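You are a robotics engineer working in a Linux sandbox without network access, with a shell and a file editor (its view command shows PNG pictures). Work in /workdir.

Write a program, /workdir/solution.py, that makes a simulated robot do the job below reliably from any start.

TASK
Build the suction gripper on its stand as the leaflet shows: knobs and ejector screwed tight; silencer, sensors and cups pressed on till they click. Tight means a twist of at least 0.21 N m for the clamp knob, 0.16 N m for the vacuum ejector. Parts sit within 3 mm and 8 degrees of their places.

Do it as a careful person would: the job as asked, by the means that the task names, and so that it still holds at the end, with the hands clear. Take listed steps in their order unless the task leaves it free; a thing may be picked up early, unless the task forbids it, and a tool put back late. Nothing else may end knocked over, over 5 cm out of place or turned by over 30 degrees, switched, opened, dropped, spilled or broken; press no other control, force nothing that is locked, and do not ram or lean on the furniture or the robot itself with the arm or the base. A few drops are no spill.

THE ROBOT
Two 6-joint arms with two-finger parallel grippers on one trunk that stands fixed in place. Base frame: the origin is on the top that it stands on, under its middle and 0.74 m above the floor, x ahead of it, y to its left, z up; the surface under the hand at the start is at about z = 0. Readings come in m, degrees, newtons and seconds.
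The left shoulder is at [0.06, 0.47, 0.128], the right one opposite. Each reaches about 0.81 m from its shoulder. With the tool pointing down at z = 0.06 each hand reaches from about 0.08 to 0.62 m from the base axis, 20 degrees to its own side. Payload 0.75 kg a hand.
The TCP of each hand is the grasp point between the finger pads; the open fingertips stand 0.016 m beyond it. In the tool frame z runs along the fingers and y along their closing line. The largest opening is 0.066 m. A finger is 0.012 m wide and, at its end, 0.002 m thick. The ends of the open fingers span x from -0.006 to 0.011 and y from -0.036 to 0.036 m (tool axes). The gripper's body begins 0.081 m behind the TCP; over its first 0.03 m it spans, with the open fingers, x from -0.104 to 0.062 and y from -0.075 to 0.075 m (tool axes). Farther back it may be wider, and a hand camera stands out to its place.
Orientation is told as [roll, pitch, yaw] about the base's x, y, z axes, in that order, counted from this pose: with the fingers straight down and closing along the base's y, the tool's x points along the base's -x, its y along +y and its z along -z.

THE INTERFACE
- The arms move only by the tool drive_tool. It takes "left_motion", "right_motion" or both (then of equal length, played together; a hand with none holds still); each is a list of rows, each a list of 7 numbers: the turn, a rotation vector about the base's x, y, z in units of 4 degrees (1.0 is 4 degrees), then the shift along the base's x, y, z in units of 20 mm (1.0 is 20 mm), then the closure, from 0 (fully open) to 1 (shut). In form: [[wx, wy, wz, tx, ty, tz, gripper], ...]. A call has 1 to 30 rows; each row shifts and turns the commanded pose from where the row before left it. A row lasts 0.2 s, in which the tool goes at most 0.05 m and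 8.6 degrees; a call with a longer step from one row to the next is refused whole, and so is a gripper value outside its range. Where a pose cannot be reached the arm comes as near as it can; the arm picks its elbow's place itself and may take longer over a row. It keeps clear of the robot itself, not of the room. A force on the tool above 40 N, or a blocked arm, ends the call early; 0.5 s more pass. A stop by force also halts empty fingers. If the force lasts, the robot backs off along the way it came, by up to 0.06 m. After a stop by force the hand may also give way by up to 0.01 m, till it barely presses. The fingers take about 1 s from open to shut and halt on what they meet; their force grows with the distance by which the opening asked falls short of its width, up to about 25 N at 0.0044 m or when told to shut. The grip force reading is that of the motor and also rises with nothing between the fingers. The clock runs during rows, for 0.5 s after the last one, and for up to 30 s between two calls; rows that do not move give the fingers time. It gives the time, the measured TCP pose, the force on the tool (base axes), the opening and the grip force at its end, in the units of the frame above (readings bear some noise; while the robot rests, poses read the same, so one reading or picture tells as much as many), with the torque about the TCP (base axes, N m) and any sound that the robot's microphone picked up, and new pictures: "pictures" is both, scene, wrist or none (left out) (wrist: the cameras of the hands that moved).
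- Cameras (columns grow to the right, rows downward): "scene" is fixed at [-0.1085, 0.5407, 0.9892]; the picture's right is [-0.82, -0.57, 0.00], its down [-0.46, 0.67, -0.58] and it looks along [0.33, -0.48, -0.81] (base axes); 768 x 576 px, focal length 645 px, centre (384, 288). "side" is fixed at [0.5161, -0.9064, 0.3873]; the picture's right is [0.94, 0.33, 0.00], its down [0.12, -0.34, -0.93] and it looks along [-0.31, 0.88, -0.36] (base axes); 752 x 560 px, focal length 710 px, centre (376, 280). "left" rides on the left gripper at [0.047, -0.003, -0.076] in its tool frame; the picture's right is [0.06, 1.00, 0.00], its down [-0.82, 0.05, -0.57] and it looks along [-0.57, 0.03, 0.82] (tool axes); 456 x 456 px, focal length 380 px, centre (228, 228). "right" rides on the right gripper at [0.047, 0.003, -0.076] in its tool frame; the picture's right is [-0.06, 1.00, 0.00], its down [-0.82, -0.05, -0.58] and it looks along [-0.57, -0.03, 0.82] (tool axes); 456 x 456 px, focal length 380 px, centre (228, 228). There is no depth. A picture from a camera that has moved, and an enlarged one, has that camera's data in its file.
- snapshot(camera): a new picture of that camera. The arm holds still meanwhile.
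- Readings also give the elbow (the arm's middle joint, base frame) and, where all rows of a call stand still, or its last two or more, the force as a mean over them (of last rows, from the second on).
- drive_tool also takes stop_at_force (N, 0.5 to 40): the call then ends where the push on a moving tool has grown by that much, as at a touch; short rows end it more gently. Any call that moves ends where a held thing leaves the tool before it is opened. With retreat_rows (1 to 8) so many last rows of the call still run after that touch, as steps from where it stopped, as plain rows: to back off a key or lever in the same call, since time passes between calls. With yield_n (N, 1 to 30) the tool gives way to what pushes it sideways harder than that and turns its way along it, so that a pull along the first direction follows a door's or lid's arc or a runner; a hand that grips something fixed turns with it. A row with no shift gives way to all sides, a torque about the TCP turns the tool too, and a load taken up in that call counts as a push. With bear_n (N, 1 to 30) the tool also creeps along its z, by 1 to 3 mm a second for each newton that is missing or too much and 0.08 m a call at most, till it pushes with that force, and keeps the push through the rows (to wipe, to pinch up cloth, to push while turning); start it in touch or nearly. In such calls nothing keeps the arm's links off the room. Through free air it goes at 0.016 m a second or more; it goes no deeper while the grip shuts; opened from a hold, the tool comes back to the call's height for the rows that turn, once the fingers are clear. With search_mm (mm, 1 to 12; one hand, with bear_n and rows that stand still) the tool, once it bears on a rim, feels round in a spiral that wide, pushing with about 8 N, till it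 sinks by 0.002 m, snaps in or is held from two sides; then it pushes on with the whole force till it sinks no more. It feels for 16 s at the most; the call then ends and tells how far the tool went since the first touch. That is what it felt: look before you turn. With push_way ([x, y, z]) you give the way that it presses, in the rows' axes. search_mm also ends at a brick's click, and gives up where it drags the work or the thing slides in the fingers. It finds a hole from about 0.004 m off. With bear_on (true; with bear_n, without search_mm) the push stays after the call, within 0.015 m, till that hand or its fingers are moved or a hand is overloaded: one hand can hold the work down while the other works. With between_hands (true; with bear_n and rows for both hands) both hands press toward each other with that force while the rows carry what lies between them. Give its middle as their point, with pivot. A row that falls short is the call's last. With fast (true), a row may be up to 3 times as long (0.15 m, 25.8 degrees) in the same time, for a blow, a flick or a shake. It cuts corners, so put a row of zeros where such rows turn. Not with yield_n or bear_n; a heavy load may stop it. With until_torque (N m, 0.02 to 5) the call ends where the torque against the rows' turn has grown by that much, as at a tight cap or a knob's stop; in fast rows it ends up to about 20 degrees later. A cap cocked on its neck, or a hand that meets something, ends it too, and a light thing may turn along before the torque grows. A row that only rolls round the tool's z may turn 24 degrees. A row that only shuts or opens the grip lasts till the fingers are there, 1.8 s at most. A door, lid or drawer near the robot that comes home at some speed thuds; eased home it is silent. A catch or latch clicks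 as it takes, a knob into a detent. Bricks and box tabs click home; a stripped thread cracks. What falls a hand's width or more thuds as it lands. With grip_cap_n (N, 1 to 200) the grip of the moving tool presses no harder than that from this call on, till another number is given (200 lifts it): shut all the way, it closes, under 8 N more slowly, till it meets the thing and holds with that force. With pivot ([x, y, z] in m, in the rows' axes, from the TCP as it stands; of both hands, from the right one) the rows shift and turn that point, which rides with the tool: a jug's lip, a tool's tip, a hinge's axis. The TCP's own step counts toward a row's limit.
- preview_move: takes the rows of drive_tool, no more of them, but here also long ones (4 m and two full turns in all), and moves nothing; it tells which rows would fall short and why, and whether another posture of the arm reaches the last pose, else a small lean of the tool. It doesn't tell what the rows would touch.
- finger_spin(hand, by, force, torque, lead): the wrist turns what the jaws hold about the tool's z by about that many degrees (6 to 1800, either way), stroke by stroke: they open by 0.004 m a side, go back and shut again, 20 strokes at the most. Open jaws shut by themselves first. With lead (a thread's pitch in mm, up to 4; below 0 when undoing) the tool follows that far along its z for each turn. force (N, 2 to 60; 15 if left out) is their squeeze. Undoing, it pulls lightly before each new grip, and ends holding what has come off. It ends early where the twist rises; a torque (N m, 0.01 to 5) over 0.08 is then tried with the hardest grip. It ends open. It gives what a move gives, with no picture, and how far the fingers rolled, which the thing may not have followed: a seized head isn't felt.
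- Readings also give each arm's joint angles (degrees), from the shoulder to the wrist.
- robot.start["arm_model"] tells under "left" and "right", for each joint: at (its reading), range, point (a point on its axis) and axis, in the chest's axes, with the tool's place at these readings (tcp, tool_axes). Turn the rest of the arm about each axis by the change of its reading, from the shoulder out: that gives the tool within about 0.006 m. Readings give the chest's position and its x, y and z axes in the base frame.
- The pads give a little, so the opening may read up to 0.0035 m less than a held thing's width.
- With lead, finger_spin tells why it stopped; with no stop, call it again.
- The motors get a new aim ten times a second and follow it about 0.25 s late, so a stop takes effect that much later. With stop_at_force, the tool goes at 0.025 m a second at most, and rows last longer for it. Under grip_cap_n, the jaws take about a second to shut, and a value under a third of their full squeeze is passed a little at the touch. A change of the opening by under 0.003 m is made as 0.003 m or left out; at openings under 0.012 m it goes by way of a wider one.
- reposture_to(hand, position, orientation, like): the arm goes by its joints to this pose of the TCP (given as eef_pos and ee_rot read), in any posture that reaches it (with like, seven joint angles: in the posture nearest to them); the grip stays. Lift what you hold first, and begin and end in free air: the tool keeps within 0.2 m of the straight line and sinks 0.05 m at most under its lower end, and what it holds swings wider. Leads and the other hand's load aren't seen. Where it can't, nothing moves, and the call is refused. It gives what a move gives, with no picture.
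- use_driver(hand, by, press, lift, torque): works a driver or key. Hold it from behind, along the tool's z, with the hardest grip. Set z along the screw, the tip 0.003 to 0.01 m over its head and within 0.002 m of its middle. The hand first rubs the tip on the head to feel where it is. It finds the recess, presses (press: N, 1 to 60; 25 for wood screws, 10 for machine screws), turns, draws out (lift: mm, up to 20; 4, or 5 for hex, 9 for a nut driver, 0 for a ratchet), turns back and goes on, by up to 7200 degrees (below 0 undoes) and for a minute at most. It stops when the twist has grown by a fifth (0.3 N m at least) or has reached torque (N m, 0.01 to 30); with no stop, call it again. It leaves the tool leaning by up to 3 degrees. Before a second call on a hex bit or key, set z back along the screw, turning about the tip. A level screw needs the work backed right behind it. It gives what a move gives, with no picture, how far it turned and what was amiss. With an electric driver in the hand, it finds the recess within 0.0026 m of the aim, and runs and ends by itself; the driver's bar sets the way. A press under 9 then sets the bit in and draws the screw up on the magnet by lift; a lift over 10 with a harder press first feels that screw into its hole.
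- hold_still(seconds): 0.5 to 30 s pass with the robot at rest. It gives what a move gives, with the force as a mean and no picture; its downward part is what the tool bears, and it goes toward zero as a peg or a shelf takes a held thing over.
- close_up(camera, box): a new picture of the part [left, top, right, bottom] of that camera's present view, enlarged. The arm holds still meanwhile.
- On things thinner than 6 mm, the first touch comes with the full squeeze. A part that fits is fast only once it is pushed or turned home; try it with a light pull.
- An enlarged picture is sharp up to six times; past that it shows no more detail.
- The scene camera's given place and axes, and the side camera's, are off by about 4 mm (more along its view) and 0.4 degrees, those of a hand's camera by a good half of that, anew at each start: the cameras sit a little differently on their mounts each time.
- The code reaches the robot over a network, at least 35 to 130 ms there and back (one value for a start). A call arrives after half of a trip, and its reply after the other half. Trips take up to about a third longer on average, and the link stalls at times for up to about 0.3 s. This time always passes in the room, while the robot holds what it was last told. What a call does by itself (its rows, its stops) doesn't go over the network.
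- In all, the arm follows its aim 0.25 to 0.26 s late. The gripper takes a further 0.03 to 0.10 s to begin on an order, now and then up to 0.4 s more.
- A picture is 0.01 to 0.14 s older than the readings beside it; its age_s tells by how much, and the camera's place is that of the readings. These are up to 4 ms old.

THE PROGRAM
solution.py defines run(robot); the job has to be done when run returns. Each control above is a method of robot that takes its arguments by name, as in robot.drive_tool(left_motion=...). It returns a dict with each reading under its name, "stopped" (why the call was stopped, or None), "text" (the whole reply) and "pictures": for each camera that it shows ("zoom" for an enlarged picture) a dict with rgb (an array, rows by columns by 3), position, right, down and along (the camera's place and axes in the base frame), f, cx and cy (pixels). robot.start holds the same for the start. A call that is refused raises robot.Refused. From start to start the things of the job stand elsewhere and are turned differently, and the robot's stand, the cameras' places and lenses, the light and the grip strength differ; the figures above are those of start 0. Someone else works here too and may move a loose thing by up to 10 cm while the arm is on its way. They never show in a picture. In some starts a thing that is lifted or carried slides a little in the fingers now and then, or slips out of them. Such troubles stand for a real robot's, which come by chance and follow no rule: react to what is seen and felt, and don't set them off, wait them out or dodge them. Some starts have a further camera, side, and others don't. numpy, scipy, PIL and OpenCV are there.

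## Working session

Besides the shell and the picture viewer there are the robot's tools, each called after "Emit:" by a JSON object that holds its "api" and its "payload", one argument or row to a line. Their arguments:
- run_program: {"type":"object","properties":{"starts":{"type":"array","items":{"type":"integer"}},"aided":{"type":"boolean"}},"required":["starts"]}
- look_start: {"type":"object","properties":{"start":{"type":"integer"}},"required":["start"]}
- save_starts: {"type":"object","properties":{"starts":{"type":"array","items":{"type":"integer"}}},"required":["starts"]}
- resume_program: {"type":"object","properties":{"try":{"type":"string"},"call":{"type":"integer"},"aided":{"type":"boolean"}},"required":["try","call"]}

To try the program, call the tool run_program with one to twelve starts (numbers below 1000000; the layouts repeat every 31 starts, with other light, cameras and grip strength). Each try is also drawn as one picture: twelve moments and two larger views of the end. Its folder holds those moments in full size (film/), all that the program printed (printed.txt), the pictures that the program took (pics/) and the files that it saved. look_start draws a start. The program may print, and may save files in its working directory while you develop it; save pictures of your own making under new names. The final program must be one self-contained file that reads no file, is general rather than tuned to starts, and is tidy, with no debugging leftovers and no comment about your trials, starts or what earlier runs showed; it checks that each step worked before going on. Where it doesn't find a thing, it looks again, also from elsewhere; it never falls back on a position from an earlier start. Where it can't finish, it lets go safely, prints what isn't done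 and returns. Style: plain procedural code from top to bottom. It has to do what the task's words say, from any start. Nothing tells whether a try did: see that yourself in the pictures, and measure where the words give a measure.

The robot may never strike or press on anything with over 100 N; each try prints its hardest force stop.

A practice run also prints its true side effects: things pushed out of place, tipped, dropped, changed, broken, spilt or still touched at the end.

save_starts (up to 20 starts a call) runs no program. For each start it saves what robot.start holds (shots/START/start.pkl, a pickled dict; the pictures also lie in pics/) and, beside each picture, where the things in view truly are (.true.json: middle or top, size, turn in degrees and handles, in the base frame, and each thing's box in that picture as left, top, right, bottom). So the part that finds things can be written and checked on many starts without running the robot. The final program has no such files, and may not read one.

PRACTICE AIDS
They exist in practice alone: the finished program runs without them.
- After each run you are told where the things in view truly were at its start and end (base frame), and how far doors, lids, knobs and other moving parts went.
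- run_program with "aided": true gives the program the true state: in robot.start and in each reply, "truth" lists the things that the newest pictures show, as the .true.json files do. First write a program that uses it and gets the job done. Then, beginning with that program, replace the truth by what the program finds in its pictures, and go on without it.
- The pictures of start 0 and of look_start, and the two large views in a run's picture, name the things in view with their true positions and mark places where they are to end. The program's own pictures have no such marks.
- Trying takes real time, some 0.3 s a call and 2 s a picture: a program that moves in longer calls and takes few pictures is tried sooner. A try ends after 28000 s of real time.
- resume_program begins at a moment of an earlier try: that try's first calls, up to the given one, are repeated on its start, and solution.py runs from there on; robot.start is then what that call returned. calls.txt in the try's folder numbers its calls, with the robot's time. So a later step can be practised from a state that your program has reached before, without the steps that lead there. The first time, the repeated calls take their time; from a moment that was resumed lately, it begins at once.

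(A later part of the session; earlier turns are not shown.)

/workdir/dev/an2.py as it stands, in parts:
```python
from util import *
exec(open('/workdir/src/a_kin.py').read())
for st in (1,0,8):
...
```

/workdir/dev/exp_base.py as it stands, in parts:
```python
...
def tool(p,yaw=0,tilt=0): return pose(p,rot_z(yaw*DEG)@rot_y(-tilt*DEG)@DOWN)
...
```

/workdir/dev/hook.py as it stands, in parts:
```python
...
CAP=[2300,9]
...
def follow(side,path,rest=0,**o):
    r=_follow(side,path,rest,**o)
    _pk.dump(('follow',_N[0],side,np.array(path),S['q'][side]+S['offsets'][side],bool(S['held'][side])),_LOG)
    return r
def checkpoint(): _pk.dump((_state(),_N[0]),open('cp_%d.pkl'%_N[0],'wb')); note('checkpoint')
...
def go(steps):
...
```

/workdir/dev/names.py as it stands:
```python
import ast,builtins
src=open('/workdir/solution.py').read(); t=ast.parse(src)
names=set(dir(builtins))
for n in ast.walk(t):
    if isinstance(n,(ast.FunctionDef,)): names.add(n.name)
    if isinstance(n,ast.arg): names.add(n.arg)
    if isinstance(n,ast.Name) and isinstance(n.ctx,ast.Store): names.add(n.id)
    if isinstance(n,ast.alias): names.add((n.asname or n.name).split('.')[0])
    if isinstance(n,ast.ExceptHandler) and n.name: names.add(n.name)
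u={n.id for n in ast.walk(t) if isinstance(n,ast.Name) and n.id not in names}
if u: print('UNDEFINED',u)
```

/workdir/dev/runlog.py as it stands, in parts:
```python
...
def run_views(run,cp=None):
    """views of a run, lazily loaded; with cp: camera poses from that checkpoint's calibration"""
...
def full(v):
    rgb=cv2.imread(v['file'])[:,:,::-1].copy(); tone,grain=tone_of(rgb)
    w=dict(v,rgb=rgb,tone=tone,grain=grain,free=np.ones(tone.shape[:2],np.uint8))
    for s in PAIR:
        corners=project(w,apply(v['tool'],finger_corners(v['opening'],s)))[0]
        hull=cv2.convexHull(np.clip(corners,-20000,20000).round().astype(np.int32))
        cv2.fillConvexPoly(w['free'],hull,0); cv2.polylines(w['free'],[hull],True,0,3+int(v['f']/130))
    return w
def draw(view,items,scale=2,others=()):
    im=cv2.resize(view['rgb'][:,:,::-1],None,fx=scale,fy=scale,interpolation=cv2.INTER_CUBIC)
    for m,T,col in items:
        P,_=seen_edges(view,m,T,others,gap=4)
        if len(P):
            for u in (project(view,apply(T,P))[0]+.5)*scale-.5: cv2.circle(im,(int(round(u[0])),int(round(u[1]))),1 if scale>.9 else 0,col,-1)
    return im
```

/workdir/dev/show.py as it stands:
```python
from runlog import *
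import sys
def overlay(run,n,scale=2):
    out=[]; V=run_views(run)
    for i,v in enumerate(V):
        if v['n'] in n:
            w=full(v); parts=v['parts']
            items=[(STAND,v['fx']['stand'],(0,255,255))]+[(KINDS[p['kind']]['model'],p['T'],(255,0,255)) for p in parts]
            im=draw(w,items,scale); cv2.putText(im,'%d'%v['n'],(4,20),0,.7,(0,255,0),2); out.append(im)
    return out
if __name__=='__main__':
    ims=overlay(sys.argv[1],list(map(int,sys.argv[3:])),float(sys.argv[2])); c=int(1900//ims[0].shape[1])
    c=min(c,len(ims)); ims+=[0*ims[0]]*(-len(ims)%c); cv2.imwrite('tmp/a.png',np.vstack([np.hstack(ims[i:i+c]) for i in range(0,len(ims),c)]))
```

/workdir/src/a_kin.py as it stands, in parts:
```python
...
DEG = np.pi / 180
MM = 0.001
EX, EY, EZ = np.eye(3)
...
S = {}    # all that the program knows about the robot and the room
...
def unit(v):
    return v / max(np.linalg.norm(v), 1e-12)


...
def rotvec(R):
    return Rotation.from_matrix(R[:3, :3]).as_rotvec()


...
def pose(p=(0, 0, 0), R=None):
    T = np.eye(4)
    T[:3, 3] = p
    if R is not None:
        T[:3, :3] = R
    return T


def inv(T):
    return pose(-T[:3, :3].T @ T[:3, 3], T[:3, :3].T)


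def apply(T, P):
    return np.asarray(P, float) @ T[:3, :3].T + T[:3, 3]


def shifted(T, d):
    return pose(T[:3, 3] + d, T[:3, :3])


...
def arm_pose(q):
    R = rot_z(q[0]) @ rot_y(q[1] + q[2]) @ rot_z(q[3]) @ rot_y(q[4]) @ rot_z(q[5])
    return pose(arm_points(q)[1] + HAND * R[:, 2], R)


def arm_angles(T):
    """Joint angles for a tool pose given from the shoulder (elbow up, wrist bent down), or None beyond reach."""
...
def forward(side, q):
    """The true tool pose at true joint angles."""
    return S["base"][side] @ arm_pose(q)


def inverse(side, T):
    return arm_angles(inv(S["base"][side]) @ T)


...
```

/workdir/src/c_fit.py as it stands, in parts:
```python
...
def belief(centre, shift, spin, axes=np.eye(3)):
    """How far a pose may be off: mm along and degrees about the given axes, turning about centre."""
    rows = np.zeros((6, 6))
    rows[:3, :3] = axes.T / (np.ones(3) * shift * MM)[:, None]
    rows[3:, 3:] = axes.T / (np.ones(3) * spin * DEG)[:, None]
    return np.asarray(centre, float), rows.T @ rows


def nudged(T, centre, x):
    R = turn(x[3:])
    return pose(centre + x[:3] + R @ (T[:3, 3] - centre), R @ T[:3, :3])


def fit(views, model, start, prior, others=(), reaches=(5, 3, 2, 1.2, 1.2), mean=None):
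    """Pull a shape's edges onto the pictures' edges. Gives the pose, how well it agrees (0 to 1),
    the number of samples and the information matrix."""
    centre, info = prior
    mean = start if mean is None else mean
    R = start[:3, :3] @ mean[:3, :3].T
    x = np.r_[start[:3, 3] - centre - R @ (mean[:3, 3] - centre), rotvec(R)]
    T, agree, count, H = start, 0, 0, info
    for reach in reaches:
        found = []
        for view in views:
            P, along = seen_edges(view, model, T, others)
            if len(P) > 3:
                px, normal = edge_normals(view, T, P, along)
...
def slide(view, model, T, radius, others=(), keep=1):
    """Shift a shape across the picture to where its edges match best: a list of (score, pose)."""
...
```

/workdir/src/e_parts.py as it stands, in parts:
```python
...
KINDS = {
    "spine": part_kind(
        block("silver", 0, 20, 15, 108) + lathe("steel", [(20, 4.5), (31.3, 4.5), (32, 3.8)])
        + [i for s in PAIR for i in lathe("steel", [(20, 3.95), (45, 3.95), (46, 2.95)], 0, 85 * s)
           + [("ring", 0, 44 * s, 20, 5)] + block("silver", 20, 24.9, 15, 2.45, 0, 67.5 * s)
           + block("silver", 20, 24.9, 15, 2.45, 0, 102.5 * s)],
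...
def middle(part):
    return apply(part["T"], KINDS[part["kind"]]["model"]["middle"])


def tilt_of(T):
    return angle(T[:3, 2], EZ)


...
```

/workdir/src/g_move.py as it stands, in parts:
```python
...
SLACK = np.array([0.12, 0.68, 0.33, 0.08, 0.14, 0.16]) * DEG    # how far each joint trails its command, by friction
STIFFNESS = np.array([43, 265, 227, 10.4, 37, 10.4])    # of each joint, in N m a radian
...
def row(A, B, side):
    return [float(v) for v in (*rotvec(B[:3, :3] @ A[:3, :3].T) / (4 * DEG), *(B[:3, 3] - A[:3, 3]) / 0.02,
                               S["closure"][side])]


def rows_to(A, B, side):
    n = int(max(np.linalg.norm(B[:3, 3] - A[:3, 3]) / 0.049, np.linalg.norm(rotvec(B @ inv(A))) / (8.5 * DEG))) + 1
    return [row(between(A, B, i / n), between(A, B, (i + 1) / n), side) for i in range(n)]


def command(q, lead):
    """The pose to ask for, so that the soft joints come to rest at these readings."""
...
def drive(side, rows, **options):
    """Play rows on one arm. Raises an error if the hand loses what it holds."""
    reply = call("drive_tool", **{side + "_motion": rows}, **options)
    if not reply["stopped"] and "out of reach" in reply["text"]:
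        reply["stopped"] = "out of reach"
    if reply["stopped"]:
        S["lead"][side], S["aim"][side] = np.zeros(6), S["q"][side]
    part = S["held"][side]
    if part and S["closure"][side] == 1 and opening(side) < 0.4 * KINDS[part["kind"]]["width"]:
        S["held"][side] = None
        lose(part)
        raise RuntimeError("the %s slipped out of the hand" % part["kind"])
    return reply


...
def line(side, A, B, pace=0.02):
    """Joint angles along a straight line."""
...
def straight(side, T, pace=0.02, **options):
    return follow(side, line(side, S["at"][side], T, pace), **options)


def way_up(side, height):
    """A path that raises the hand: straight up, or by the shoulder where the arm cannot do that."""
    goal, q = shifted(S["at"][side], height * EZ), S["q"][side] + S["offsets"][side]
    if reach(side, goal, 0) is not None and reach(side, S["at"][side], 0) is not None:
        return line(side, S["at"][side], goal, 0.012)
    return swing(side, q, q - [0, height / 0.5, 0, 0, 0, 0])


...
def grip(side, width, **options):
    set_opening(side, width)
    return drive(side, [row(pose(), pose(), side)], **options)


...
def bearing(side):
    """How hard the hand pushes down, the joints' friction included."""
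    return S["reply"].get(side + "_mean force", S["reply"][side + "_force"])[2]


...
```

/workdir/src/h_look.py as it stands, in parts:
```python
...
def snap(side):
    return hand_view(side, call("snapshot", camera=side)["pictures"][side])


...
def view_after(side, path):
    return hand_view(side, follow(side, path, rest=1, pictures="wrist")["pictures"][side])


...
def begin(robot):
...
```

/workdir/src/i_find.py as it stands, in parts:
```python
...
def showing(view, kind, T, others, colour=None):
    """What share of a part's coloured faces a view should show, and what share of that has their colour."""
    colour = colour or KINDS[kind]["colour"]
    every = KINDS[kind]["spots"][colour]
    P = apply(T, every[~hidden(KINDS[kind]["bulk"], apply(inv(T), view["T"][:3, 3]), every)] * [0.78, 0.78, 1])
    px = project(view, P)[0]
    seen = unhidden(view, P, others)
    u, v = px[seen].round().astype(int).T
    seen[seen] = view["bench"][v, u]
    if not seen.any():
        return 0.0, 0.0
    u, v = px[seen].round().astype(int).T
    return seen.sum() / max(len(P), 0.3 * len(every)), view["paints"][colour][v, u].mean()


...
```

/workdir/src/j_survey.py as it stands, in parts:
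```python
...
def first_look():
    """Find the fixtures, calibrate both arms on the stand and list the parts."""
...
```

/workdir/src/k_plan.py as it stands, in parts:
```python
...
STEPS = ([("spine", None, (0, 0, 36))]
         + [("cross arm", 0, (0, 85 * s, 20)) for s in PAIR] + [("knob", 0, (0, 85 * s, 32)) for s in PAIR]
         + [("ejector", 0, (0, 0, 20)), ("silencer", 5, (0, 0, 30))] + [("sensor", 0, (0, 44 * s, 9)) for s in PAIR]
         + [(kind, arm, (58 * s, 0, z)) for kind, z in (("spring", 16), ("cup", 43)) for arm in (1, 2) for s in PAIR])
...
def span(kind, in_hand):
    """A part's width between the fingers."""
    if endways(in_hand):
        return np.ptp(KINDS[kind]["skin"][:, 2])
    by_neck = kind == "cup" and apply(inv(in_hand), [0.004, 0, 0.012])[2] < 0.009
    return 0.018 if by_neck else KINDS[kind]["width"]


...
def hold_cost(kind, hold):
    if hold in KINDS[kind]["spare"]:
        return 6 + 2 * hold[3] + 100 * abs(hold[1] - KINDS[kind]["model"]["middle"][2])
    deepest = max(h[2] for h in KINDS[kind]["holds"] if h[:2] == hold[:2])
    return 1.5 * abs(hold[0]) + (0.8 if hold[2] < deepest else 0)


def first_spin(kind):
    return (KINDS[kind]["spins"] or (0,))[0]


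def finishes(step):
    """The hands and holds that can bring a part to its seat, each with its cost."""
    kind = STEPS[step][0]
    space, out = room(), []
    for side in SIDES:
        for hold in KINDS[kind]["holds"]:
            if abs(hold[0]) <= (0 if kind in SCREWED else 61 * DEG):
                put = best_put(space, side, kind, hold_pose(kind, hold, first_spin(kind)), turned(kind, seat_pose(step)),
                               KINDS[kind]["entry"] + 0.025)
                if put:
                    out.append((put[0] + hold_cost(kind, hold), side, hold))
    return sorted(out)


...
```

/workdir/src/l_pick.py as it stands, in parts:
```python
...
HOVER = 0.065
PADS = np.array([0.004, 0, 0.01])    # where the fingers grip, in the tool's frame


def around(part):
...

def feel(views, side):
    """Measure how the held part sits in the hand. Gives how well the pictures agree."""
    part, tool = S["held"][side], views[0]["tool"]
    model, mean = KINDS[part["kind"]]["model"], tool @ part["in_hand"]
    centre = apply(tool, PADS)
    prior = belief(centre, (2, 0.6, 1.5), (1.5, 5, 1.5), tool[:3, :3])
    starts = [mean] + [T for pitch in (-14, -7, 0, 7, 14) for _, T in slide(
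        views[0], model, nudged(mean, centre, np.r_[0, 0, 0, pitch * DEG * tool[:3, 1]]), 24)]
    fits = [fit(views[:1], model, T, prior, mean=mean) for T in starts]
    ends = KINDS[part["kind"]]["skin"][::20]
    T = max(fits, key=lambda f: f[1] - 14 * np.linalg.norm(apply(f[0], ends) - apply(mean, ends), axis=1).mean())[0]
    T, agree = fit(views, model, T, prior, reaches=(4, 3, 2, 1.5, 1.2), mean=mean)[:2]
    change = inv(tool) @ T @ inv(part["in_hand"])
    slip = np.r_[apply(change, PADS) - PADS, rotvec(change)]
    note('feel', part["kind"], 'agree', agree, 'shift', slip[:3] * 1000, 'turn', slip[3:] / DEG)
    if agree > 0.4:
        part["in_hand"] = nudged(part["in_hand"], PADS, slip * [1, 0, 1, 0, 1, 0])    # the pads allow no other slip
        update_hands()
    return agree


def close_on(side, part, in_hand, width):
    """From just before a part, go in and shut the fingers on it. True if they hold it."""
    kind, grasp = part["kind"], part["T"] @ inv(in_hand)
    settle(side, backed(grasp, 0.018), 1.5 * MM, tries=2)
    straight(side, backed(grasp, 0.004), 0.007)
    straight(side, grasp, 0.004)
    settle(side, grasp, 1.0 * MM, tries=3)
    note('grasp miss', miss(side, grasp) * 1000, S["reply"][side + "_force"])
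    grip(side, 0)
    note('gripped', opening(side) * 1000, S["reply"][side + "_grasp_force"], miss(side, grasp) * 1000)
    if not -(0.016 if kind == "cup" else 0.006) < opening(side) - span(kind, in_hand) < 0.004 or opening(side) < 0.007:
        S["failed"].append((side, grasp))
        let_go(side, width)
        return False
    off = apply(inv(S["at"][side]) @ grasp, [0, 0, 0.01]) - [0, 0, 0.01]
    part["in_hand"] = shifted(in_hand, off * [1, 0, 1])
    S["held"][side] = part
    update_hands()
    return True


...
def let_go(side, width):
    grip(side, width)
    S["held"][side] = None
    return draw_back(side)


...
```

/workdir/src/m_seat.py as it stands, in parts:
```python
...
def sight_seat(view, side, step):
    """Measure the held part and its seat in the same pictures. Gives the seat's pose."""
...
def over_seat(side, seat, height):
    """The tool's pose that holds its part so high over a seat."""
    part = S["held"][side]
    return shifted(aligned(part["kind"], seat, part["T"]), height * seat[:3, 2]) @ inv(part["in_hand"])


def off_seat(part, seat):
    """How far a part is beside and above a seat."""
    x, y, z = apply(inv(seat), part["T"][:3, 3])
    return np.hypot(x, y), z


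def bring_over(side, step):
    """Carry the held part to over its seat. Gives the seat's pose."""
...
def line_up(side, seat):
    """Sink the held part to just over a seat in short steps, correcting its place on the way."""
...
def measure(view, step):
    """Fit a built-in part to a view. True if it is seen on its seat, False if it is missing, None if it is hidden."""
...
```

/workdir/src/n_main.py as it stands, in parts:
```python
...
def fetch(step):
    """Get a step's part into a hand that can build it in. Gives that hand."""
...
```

```bash
cd /workdir && cp -r src src_bak_0430 && cat dev/seat1.py | head -30 && python3 - <<'E'
import re
def sub(f,a,b):
    s=open(f).read(); assert a in s,(f,a); open(f,'w').write(s.replace(a,b))
sub('src/i_find.py','return seen.sum() / max(len(P), 0.3 * len(every)),','return seen.sum() / max(len(P), 0.3 * len(every) if kind == "sensor" or colour == "brass" else 16),')
sub('src/a_kin.py','''    return pose(-T[:3, :3].T @ T[:3, 3], T[:3, :3].T)''','''    return np.linalg.inv(T)''')
sub('src/c_fit.py','R = start[:3, :3] @ mean[:3, :3].T','R = (start @ inv(mean))[:3, :3]')
sub('src/g_move.py','0.4 * KINDS[part["kind"]]["width"]','0.4 * span(part["kind"], part["in_hand"])')
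E
cat > dev/sq.py <<'E'
from seat1 import *
from scipy.optimize import minimize
PADS=np.array([0.004,0,0.01]); out=[]
for run,n in [('020_start31',784),('020_start55',826),('020_start38',805),('020_start36',1131),('020_start42',854),('020_start38',848),('020_start55',987)]:
    V=[v for v in run_views('../runs/'+run) if n-1<=v['n']<n+6 and v['f']>600]
    v=V[0]; w=full(v); part=[p for p in v['parts'] if p['kind']=='cup' and 'in_hand' in p and np.linalg.norm(p['T'][:3,3]-v['tool'][:3,3])<.04][0]
    model=KINDS['cup']['model']; tool=v['tool']; ih=part['in_hand']
    best=None
    for sy in np.arange(.62,.9,.02):
      for sx in (1,1.04,1.08):
        # scale: y of tool; x across the cup's axis
        ax=ih[:3,2]; ex=np.cross(EY,ax)
        A=np.eye(3)+(sy-1)*np.outer(EY,EY)+(sx-1)*np.outer(ex,ex)
        mean=tool@pose(ih[:3,3],A@ih[:3,:3]); prior=belief(apply(tool,PADS),(2,.6,1.5),(1.5,5,1.5),tool[:3,:3])
        T,ag,c,_=fit([w],model,mean,prior,reaches=(12,8,5,4,3,2,1.5,1.2),mean=mean)
        if not best or ag>best[0]: best=(ag,sy,sx,T,mean)
    ag,sy,sx,T,mean=best; ch=inv(tool)@T@inv(mean)@tool
    print(run,v['n'],'open %.1f agree %.2f sy %.2f sx %.2f'%(v['opening']*1000,ag,sy,sx),((apply(ch,PADS)-PADS)*1000).round(1),(rotvec(ch)/DEG).round(1))
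    out.append(draw(w,[(model,T,(255,0,255))],1))
out+=[0*out[0]]*(-len(out)%4); cv2.imwrite('../tmp/a.png',np.vstack([np.hstack(out[i:i+4]) for i in range(0,len(out),4)]))
E
cd dev && python3 sq.py
```

```text
from runlog import *
import sys
def setup(run,v):
    cps=sorted(int(f.split('_')[-1][:-4]) for f in glob.glob(run+'/cp_*.pkl'))
    st=pickle.load(open(run+'/cp_%d.pkl'%[c for c in cps if c<=v['n']][-1],'rb'))[0]; S.update(st); S['parts']=v['parts']
if __name__=='__main__':
  for run in sys.argv[1:]:
    run='runs/'+run; V=run_views(run)
    steps=[(int(l.split()[0]),int(l.split()[4])) for l in open(run+'/notes.txt') if '=== STEP' in l]
    seats=[int(l.split()[0]) for l in open(run+'/notes.txt') if ' seat ' in l[:20]]
    for n in seats:
        step=[s for c,s in steps if c<n][-1]
        if step<9: continue
        vs=[v for v in V if v['n'] in (n-1,n)]
        if len(vs)<2: continue
        setup(run,vs[0]); views=[full(v) for v in vs]
        T=S['built'][STEPS[step][1]]['T']; seat=seat_pose(step); out=[]
        things=[t for t in in_the_way(views,KINDS['cross arm']['model'],T) if abs(t[1]-T).max()>1e-6]
        for phase in (np.pi/6,0,None):
            model=shape(block("blue", 0, 12, 73, 13) + [("ring", 0, 0, 12, 4.45)]
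              + [i for x in (-58, 58) for i in lathe("steel", [(16, 4.95), (41.9, 4.95), (43, 3.85)], x)
              + lathe("brass", [(43, 3.5), (49.7, 3.5), (51, 2.35)], x) + [("cone", x, 0, 12, 16, 8.2, 8.2, "steel")]
              + ([] if phase is None else star(12, 9.4, 0, 6, x, phase) + star(16, 9.4, 0, 6, x, phase))])
            prior=belief(seat[:3,3],(1.5,1.5,.5),(.3,.3,1.))
            starts=[T]+[s for _,s in slide(views[0],model,T,10,things)]
            rough,a0=max((fit(views[:1],model,s,prior,things,mean=T) for s in starts),key=lambda f:f[1])[:2]
            f,a,c,_=fit(views,model,rough,prior,things,reaches=(5,3,2,1.5,1.5),mean=T)
            out.append('%.2f %.2f %s'%(a0,a,(((f@inv(T)@seat)[:3,3]-seat[:3,3])*1000).round(1)))
        print(n,step,' | '.join(out))
020_start31 784 open 22.7 agree 0.57 sy 0.72 sx 1.04 [-0.8  0.4  0.9] [-1.8  0.6  1.7]
020_start55 826 open 22.4 agree 0.98 sy 0.70 sx 1.00 [-0.4 -0.   1. ] [ 0.6  3.1 -0.4]
020_start38 805 open 20.3 agree 0.97 sy 0.70 sx 1.00 [ 0.  -0.2 -1.9] [-0.5  8.   0.2]
020_start36 1130 open 21.2 agree 0.73 sy 0.68 sx 1.00 [-0.4  0.1 -0.4] [-1.5 -0.2 -2.4]
020_start42 856 open 22.7 agree 0.66 sy 0.72 sx 1.08 [ 0.1 -0.  -0.7] [-0.   0.1 -0.2]
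020_start38 847 open 22.0 agree 0.69 sy 0.70 sx 1.08 [-1.  -0.   2.6] [ 0.4  1.8 -2.7]
020_start55 986 open 22.4 agree 0.97 sy 0.68 sx 1.00 [-0.9  0.4 -1.5] [-0.4 -2.5  0.3]
```

View /workdir/tmp/a.png

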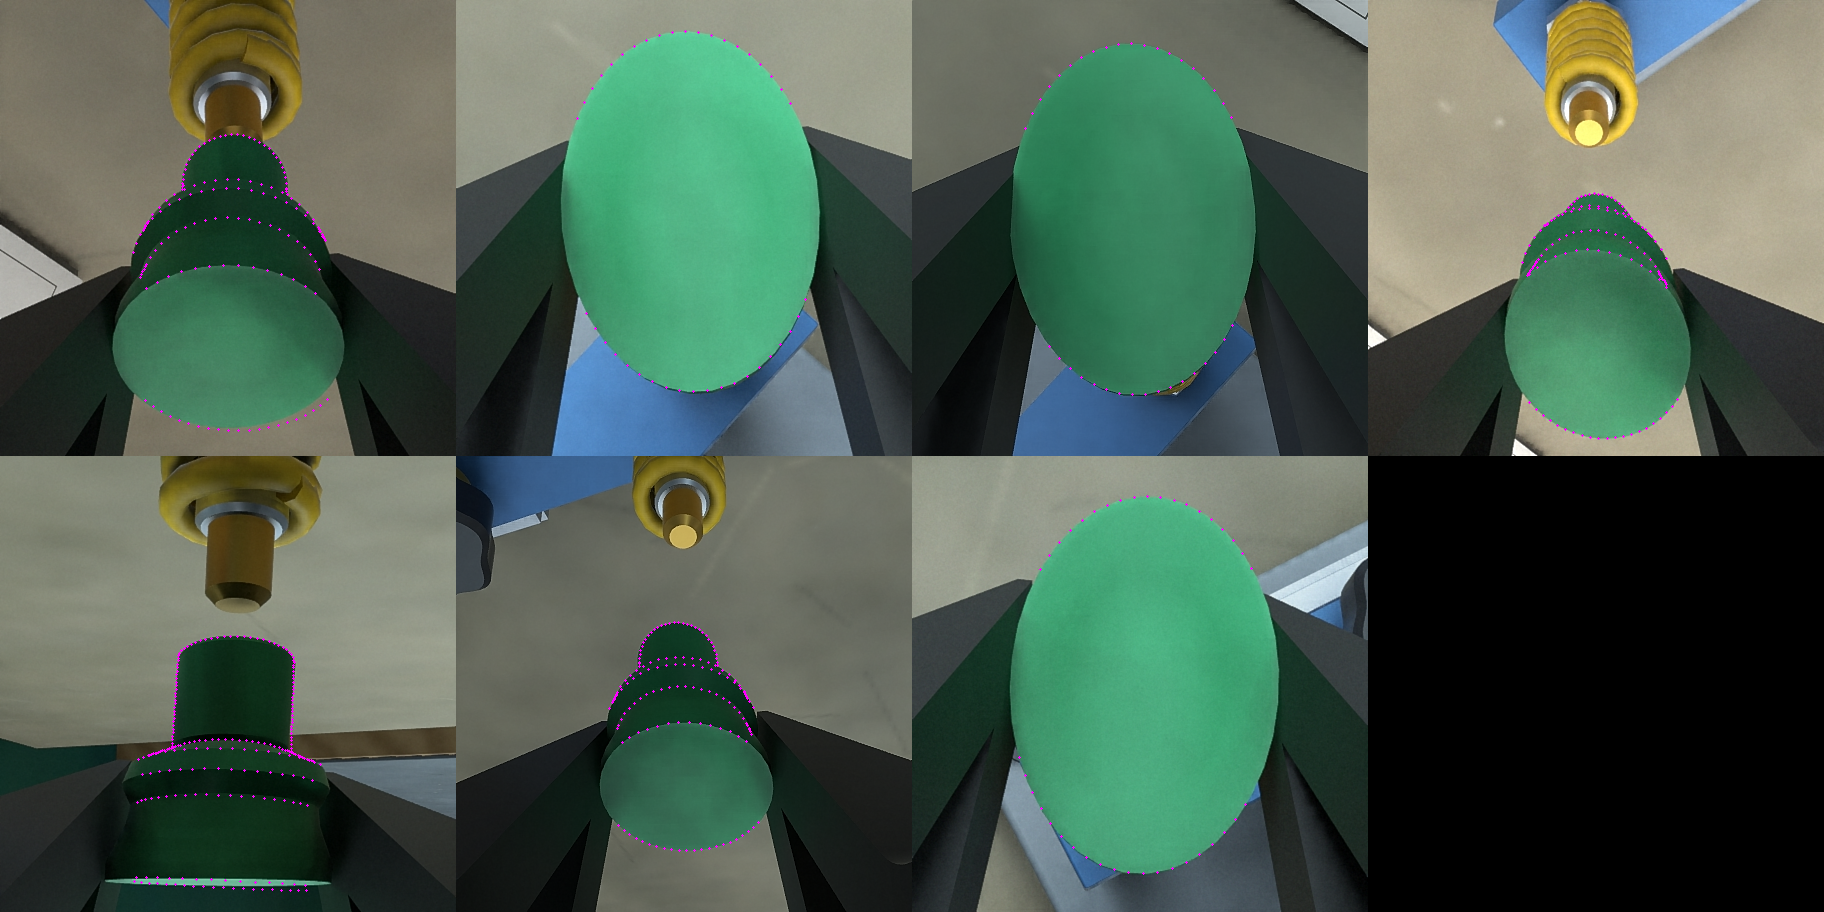

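```bash
cd /workdir && cat dev/build.sh dev/full.py && python3 - <<'E'
s=open('src/l_pick.py').read()
a=s.index('def feel(views, side):'); b=s.index('def close_on(')
s=s[:a]+'''def feel(views, side):
    """Measure how the held part sits in the hand. Gives how well the pictures agree."""
    part, tool = S["held"][side], views[0]["tool"]
    K, centre = KINDS[part["kind"]], apply(tool, PADS)
    mean = tool @ np.diag([1, SQUEEZED if part["kind"] == "cup" else 1, 1, 1]) @ part["in_hand"]
    prior = belief(centre, (1, 0.6, 1), (1.5, 5, 1.5), tool[:3, :3])

    def refined(start):
        rough = fit(views[:1], K["model"], start, prior, mean=mean)[0]
        T, agree = fit(views, K["model"], rough, prior, reaches=(4, 3, 2, 1.5, 1.2), mean=mean)[:2]
        moved = np.linalg.norm(apply(T, K["skin"][::20]) - apply(mean, K["skin"][::20]), axis=1).mean()
        return agree - 20 * moved, agree, T

    best = refined(mean)
    if best[1] < 0.9 * part["agreed"]:
        swung = [nudged(mean, centre, np.r_[0, 0, 0, pitch * DEG * tool[:3, 1]]) for pitch in (-21, -14, -7, 0, 7, 14, 21)]
        starts = swung + [T for start in swung for _, T in slide(views[0], K["model"], start, 24)]
        best = max(best, *map(refined, starts), key=lambda f: f[0])
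    _, agree, T = best
    change = inv(tool) @ T @ inv(mean) @ tool
    slip = np.r_[apply(change, PADS) - PADS, rotvec(change)]
    note('feel', part["kind"], 'agree', agree, 'shift', slip[:3] * 1000, 'turn', slip[3:] / DEG)
    if agree > 0.4:
        part["in_hand"] = nudged(part["in_hand"], PADS, slip * [1, 0, 1, 0, 1, 0])    # the pads allow no other slip
        part["agreed"] = max(agree, 0.55)
        update_hands()
    return agree


'''+s[b:]
s=s.replace('''    part["in_hand"] = shifted(in_hand, off * [1, 0, 1])
''','''    part.update(in_hand=shifted(in_hand, off * [1, 0, 1]), agreed=0.8)
''')
s=s.replace('''PADS = np.array([0.004, 0, 0.01])    # where the fingers grip, in the tool's frame
''','''PADS = np.array([0.004, 0, 0.01])    # where the fingers grip, in the tool's frame
SQUEEZED = 0.7    # the share of its width that a cup keeps in the grip
''')
open('src/l_pick.py','w').write(s)
E
cat > dev/feel1.py <<'E'
# replay feel on logged sightings: run n0 n1
from seat1 import *
def note(*a): print('   ',*[np.round(x,2).tolist() if isinstance(x,np.ndarray) else round(float(x),2) if isinstance(x,(float,np.floating)) else x for x in a])
def update_hands(): pass
run='../runs/'+sys.argv[1]; V=run_views(run); n0,n1=map(int,sys.argv[2:4]); part=None
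for l in open(run+'/notes.txt'):
    w=l.split()
    if len(w)>3 and w[2]=='feel' and n0<=int(w[0])<=n1:
        n=int(w[0]); vs=[v for v in V if v['n']==n]
        if vs and vs[0]['f']>500: vs=[v for v in V if v['n']==n-1]+vs
        v=vs[0]
        if part is None:
            part=dict(min([p for p in v['parts'] if 'in_hand' in p and p['kind']==w[3]],key=lambda p:np.linalg.norm(middle(p)-v['tool'][:3,3])),agreed=.8)
        S['held']={v['side']:part}; print(l.strip()[:110]); t=time.process_time(); feel([full(v) for v in vs],v['side']); 
E
cd dev && python3 feel1.py 020_start32 475 500; python3 feel1.py 020_start31 779 830; python3 feel1.py 020_start32 559 600
```

```text
#!/bin/bash
cd /workdir; cat src/[a-y]_*.py dev/hook.py "$@" > solution.py; python3 -m py_compile solution.py && date
python3 dev/names.py
ONLY=None
def run(robot):
  try:
    begin(robot)
    first_look()
    for p in S['parts']: note('part',p['kind'],middle(p)*1000,tilt_of(p['T'])/DEG,p['merit'])
    go(ONLY or range(len(STEPS)))
  except Exception: note(_tb.format_exc()); checkpoint()
475  796.1 feel sensor agree 0.839 shift [-0.05, -0.14, -0.2] turn [0.06, -0.02, 0.04]
779 1328.9 feel cup agree 0.214 shift [-0.58, -0.72, 0.27] turn [1.09, 2.71, -0.92]
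559  886.2 feel sensor agree 0.873 shift [-0.06, -0.13, 0.27] turn [-0.12, 0.02, -0.23]Traceback (most recent call last):
  File "/workdir/dev/feel1.py", line 14, in <module>
    S['held']={v['side']:part}; print(l.strip()[:110]); t=time.process_time(); feel([full(v) for v in vs],v['side']);
                                                                               ~~~~^^^^^^^^^^^^^^^^^^^^^^^^^^^^^^^^^
  File "<string>", line 78, in feel
NameError: name 'note' is not defined. Did you mean: 'None'?
Traceback (most recent call last):
  File "/workdir/dev/feel1.py", line 14, in <module>
    S['held']={v['side']:part}; print(l.strip()[:110]); t=time.process_time(); feel([full(v) for v in vs],v['side']);
                                                                               ~~~~^^^^^^^^^^^^^^^^^^^^^^^^^^^^^^^^^
  File "<string>", line 78, in feel
NameError: name 'note' is not defined. Did you mean: 'None'?
Traceback (most recent call last):
  File "/workdir/dev/feel1.py", line 14, in <module>
    S['held']={v['side']:part}; print(l.strip()[:110]); t=time.process_time(); feel([full(v) for v in vs],v['side']);
                                                                               ~~~~^^^^^^^^^^^^^^^^^^^^^^^^^^^^^^^^^
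  File "<string>", line 78, in feel
NameError: name 'note' is not defined. Did you mean: 'None'?
```

```bash
cd /workdir/dev && sed -i 's/^run=/import runlog; runlog.note=note; runlog.update_hands=update_hands\nrun=/' feel1.py && python3 feel1.py 020_start32 475 492; python3 feel1.py 020_start31 779 816; python3 feel1.py 020_start32 559 592
```

```text
475  796.1 feel sensor agree 0.839 shift [-0.05, -0.14, -0.2] turn [0.06, -0.02, 0.04]
    feel sensor agree 0.84 shift [-0.06, -0.14, -0.17] turn [0.06, -0.03, 0.04]
477  802.8 feel sensor agree 0.944 shift [0.16, -0.13, -0.31] turn [0.04, 0.24, 0.02]
    feel sensor agree 0.94 shift [0.17, -0.13, -0.34] turn [0.04, 0.24, 0.02]
480  805.4 feel sensor agree 0.893 shift [-0.25, -0.03, 0.33] turn [-0.01, -0.04, -0.02]
    feel sensor agree 0.89 shift [-0.24, -0.03, 0.32] turn [-0.01, -0.04, -0.02]
489  811.4 feel sensor agree 0.459 shift [2.45, -0.02, 1.44] turn [0.12, 15.05, 0.07]
    feel sensor agree 0.75 shift [0.26, -0.11, -0.33] turn [0.01, 0.34, 0.0]
492  813.9 feel sensor agree 0.465 shift [0.07, 0.03, -0.69] turn [0.07, -0.14, 0.05]
    feel sensor agree 0.91 shift [-0.08, -0.13, 0.11] turn [0.22, 1.18, 0.19]
779 1328.9 feel cup agree 0.214 shift [-0.58, -0.72, 0.27] turn [1.09, 2.71, -0.92]
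    feel cup agree 0.6 shift [-0.27, 0.37, 0.04] turn [-1.7, -0.08, 1.36]
781 1333.0 feel cup agree 0.256 shift [-0.03, -0.98, 0.09] turn [0.86, 0.87, -0.81]
    feel cup agree 0.61 shift [0.14, 0.26, -0.13] turn [-1.45, 0.03, 2.17]
784 1336.2 feel cup agree 0.219 shift [-0.16, -0.92, -0.57] turn [1.17, 3.73, -1.07]
    feel cup agree 0.56 shift [0.04, 0.27, 0.04] turn [-1.41, 0.18, 2.19]
792 1343.4 feel cup agree 0.246 shift [-0.14, -0.6, 0.39] turn [2.08, 2.18, -1.49]
    feel cup agree 0.6 shift [0.25, -0.08, -0.05] turn [-1.05, 2.2, 3.22]
799 1349.8 feel cup agree 0.187 shift [-0.33, -0.37, 0.84] turn [0.39, 2.1, -0.35]
    feel cup agree 0.61 shift [0.13, -0.11, -0.12] turn [-1.23, 0.02, 2.64]
808 1358.2 feel cup agree 0.184 shift [-0.35, 0.05, 0.79] turn [0.62, 4.71, -0.4]
    feel cup agree 0.56 shift [0.06, 0.0, -0.23] turn [-1.13, 2.61, 2.66]
815 1364.7 feel cup agree 0.22 shift [0.18, -0.48, -0.05] turn [1.19, 9.0, -1.1]
    feel cup agree 0.58 shift [0.27, 0.14, -0.34] turn [-1.11, 4.08, 1.86]
559  886.2 feel sensor agree 0.873 shift [-0.06, -0.13, 0.27] turn [-0.12, 0.02, -0.23]
    feel sensor agree 0.87 shift [-0.04, -0.13, 0.22] turn [-0.12, 0.03, -0.23]
562  895.4 feel sensor agree 0.719 shift [-0.34, -0.16, -0.05] turn [-0.13, 0.08, -0.26]
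    feel sensor agree 0.72 shift [-0.36, -0.16, -0.01] turn [-0.13, 0.06, -0.26]
565  898.3 feel sensor agree 0.793 shift [0.5, -0.14, -0.33] turn [-0.13, -0.05, -0.25]
    feel sensor agree 0.79 shift [0.49, -0.14, -0.32] turn [-0.13, -0.05, -0.25]
573  907.0 feel sensor agree 0.209 shift [-0.03, -0.23, 0.65] turn [0.12, -6.67, 0.22]
    feel sensor agree 0.2 shift [0.03, -0.22, 0.54] turn [0.12, -6.65, 0.22]
578  911.3 feel sensor agree 0.159 shift [0.61, -0.03, -0.73] turn [-0.22, 0.2, -0.38]
    feel sensor agree 0.15 shift [0.28, 0.03, 0.1] turn [-0.1, -0.22, -0.17]
584  916.6 feel sensor agree 0.128 shift [0.41, -0.11, -0.29] turn [-0.05, 0.47, -0.1]
    feel sensor agree 0.17 shift [0.47, 0.09, 0.27] turn [-0.27, -5.43, -0.55]
591  922.7 feel sensor agree 0.165 shift [1.77, -0.32, -0.13] turn [0.21, 9.53, 0.22]
    feel sensor agree 0.15 shift [0.55, 0.01, 0.29] turn [-0.18, -5.34, -0.38]
```

```bash
cd /workdir && awk '$1>=562 && $1<=574' runs/020_start32/notes.txt | cut -c1-140; python3 dev/show.py runs/020_start32 1 561 562 564 565 572 573 577 578
```

```text
 562  895.4 feel sensor agree 0.719 shift [-0.34, -0.16, -0.05] turn [-0.13, 0.08, -0.26]
 562  895.4 seat 0.375 70 [-0.07, -0.34, -0.03] [0.01, 0.01, -0.18]
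 565  898.3 feel sensor agree 0.793 shift [0.5, -0.14, -0.33] turn [-0.13, -0.05, -0.25]
 565  898.3 seat 0.385 81 [0.13, 0.25, 0.06] [-0.01, -0.0, -0.01]
 566  900.0 at 4.0 [-0.51, 5.85, 26.62] 1.145
 567  901.5 at 2.8 [0.27, 5.26, 24.11] 1.444
 568  903.0 at 2.0 [2.08, -0.57, 14.19] 0.192
 569  903.8 at 1.5 [1.91, -2.02, 13.15] 0.246
 570  904.7 lower 8.0 [1.41, -1.0, 9.75] [-1.6, -1.4, 19.8]
 573  907.0 feel sensor agree 0.209 shift [-0.03, -0.23, 0.65] turn [0.12, -6.67, 0.22]
 573  907.0 seat 0.413 33 [0.21, -0.19, -0.0] [0.0, -0.01, -0.0]
 574  908.3 at 4.0 [0.04, 3.6, 9.66] 0.714
```

View /workdir/tmp/a.png

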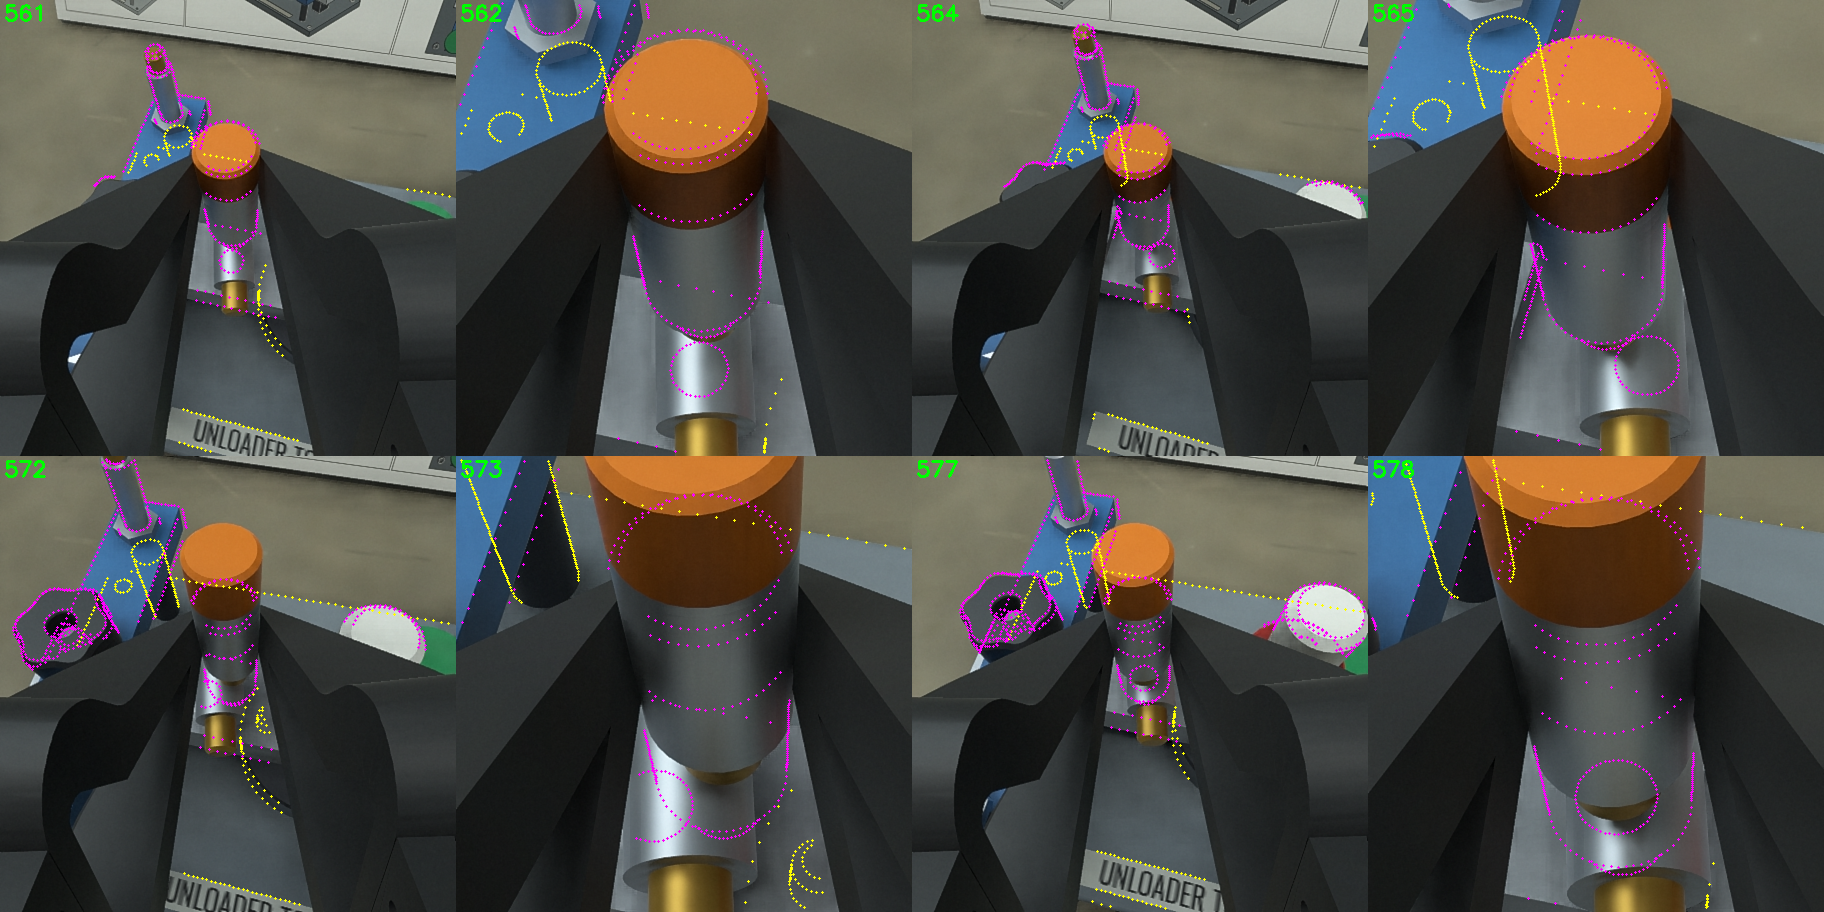

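```bash
cd /workdir && python3 - <<'E'
def sub(f,a,b):
    s=open(f).read(); assert a in s,(f,a); open(f,'w').write(s.replace(a,b))
sub('src/k_plan.py','''                    out.append((put[0] + hold_cost(kind, hold), side, hold))''','''                    out.append((put[0] + hold_cost(kind, hold) + view_cost(kind, hold), side, hold))''')
sub('src/k_plan.py','''def first_spin(kind):''','''def view_cost(kind, hold):
    """The camera sees best how a held part meets its seat if it looks nearly along the part's axis."""
    return 0 if KINDS[kind]["spins"] else 3 * max(0, -hold[0]) + (4 * max(0, hold[0] - 15 * DEG) if kind == "cup" else 0)


def first_spin(kind):''')
E
cat > dev/exp1.py <<'E'
def levers_at(side,point):
    q=S["q"][side]+S["offsets"][side]; b=apply(forward(side,q),point)
    return np.array([apply(forward(side,q+1e-6*e),point)-b for e in np.eye(6)])/1e-6
def play(side,poses,**o):
    rows=[r for A,B in zip(poses,poses[1:]) for r in rows_to(A,B,side)]
    while rows:
        now,rows=rows[:30],rows[30:]
        if drive(side,now,**o)["stopped"]: return True
def m_circle(side,F,turns=2,n=12):
    part=S["held"][side]; J=levers_at(side,part["in_hand"][:3,3]); q0=arm_angles(command(S["aim"][side],S["lead"][side]))
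    P=[arm_pose(q0)]; ph=np.random.rand()*6.28
    for k in range(turns*n):
        a=ph+2*np.pi*k/n; f=F*min(1,(k+1)/3)*np.array([np.cos(a),np.sin(a),0]); t=J@f/STIFFNESS
        P.append(arm_pose(q0+t+SLACK*np.clip(t/(0.1*DEG+0.3*SLACK),-1,1)*[1,0,0,1,1,1]))
    play(side,P+[P[0]]*2)
def about_tip(side,rotvecs):
    part=S["held"][side]; T0=command(S["aim"][side],S["lead"][side]); Ri=T0[:3,:3]@S["at"][side][:3,:3].T
    c=apply(T0,part["in_hand"][:3,3])
    play(side,[T0]+[nudged(T0,c,np.r_[0,0,0,Ri@r]) for r in rotvecs]+[T0]*2)
def m_twist(side): about_tip(side,[EZ*9*DEG*np.sin(k*np.pi/4) for k in range(1,24)])
def m_wobble(side): about_tip(side,[3.5*DEG*min(1,k/3)*np.array([np.cos(k*np.pi/5),np.sin(k*np.pi/5),0]) for k in range(1,24)])
def m_peck(side):
    T0=command(S["aim"][side],S["lead"][side]); q=S["q"][side]; P=[T0]
    J=levers_at(side,S["held"][side]["in_hand"][:3,3]); q0=arm_angles(T0)
    up=J@EZ; up=up/STIFFNESS*4+2*SLACK*np.clip(up/0.05,-1,1)*[0,1,1,0,1,0]
    ph=np.random.rand()*6.28
    for k in range(5):
        d=0.001*np.array([np.cos(ph+2.5*k),np.sin(ph+2.5*k),0])
        P+=[shifted(arm_pose(q0+up),d)]*2+[shifted(T0,d)]*3
    play(side,P+[T0])
def m_search(side):
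    q = inverse(side, shifted(S["at"][side], -0.004 * EZ))
    told_way = unit(arm_pose(q - S["offsets"][side])[:3, 3] - arm_pose(S["q"][side])[:3, 3])
    drive(side, [row(pose(), pose(), side)] * 2, bear_n=3, search_mm=2, push_way=told_way.tolist())
    S["lead"][side], S["aim"][side] = np.zeros(6), S["q"][side]
MOVES={'c1':lambda s:m_circle(s,1.2),'c3':lambda s:m_circle(s,3),'twist':m_twist,'wobble':m_wobble,'peck':m_peck,'search':m_search}
def trials(step,until):
    kind=STEPS[step][0]; side=fetch(step); part=S["held"][side]; entry=KINDS[kind]["entry"]
    seat=bring_over(side,step); rim=0.027 if kind=='spring' else entry; k=np.random.randint(6); n=0
    while S['reply']['clock']<until:
        n+=1
        seat = sight_seat(view_after(side, line(side, S["at"][side], over_seat(side, seat, entry + 0.006), 0.003)), side, step)
        if tilt_of(part["T"]) > 5 * DEG:
            seat = bring_over(side, step); continue
        a=np.random.rand()*6.28; r=(0 if n%4==1 else np.random.uniform(.4,1.2) if kind!='cup' else np.random.uniform(.8,2))*MM
        aim=shifted(seat,r*np.array([np.cos(a),np.sin(a),0]))
        line_up(side,aim); asked=rim-0.0045
        if kind=='spring': straight(side,over_seat(side,aim,0.031),0.003)
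        straight(side,over_seat(side,aim,asked),0.003)
        def state():
            x=unit(S["at"][side][:3,1]*[1,1,0]); d=part["T"][:3,3]-seat[:3,3]
            return np.array([d@np.cross(x,EZ),d@x,d[2]])*1000
        s0=state(); f0=bearing(side); name='-'; s1=s0; before=part["in_hand"].copy()
        if rim-0.0027<s0[2]*MM<rim+0.003:
            name=list(MOVES)[k%6]; k+=1
            MOVES[name](side); s1=state()
        f1=bearing(side)
        sight_seat(snap(side),side,step); s2=state()
        note('TRIAL',kind,name,s0,round(f0,1),s1,round(f1,1),s2,round(float(rotvec(inv(before)@part["in_hand"])@before[1,:3]/DEG),1),'snaps',S['snaps'])
        if S['snaps']: break
        follow(side, way_up(side, entry + 0.008 - min(asked,s1[2]*MM)))
    return side
def spring_drop(step,side):
    part=S["held"][side]; entry=KINDS['spring']["entry"]; seat=bring_over(side,step)
    for n in range(6):
        seat = sight_seat(view_after(side, line(side, S["at"][side], over_seat(side, seat, entry + 0.006), 0.003)), side, step)
        line_up(side,seat); straight(side,over_seat(side,seat,0.031),0.003); straight(side,over_seat(side,shifted(seat,0.001*EY),0.0275),0.003)
        if off_seat(part,seat)[1]<0.031: break
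        follow(side, way_up(side, 0.014))
    note('DROP at',apply(inv(seat),part["T"][:3,3])*1000)
    grip(side,0.0185); S["held"][side]=None; part["seated"]=True; S["built"][step]=part
    v=snap(side); note('DROP loose',measure(v,step),off_seat(part,seat))
    T0=command(S["aim"][side],S["lead"][side])
    play(side,[T0]+[shifted(T0,T0[:3,1]*0.0035*np.sin(k*np.pi/3)) for k in range(1,19)])
    v=snap(side); note('DROP jiggled',measure(v,step),off_seat(part,seat))
    v=let_go(side,0.03); note('DROP end',measure(v,step),off_seat(part,seat))
def run(robot):
  try:
    n=int(_os.getcwd().split('start')[-1]); np.random.seed(n)
    begin(robot); first_look(); CAP[:]=[1000,9]
    group=GROUP[n]
    go([0] if group=='sensor' else [0,1]); S["busy"]='right'
    T=S['reply']['clock']; end=max(T+330,720)
    if group=='spring':
        side=trials(9,end-120); spring_drop(9,side); spring_drop(10,fetch(10))
    else: trials(7 if group=='sensor' else 13,end)
    note('END')
  except Exception: note(_tb.format_exc()); checkpoint()
GROUP={62+l:g for g,ls in dict(sensor=(1,2,5,8,11),spring=(7,12,0),cup=(4,10,13,16)).items() for l in ls}
E
bash dev/build.sh dev/exp1.py; python3 -c "print([62+l for l in (1,2,5,8,11,7,12,0,4,10,13,16)])"
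```

```text
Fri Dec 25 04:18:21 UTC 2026
[63, 64, 67, 70, 73, 69, 74, 62, 66, 72, 75, 78]
```

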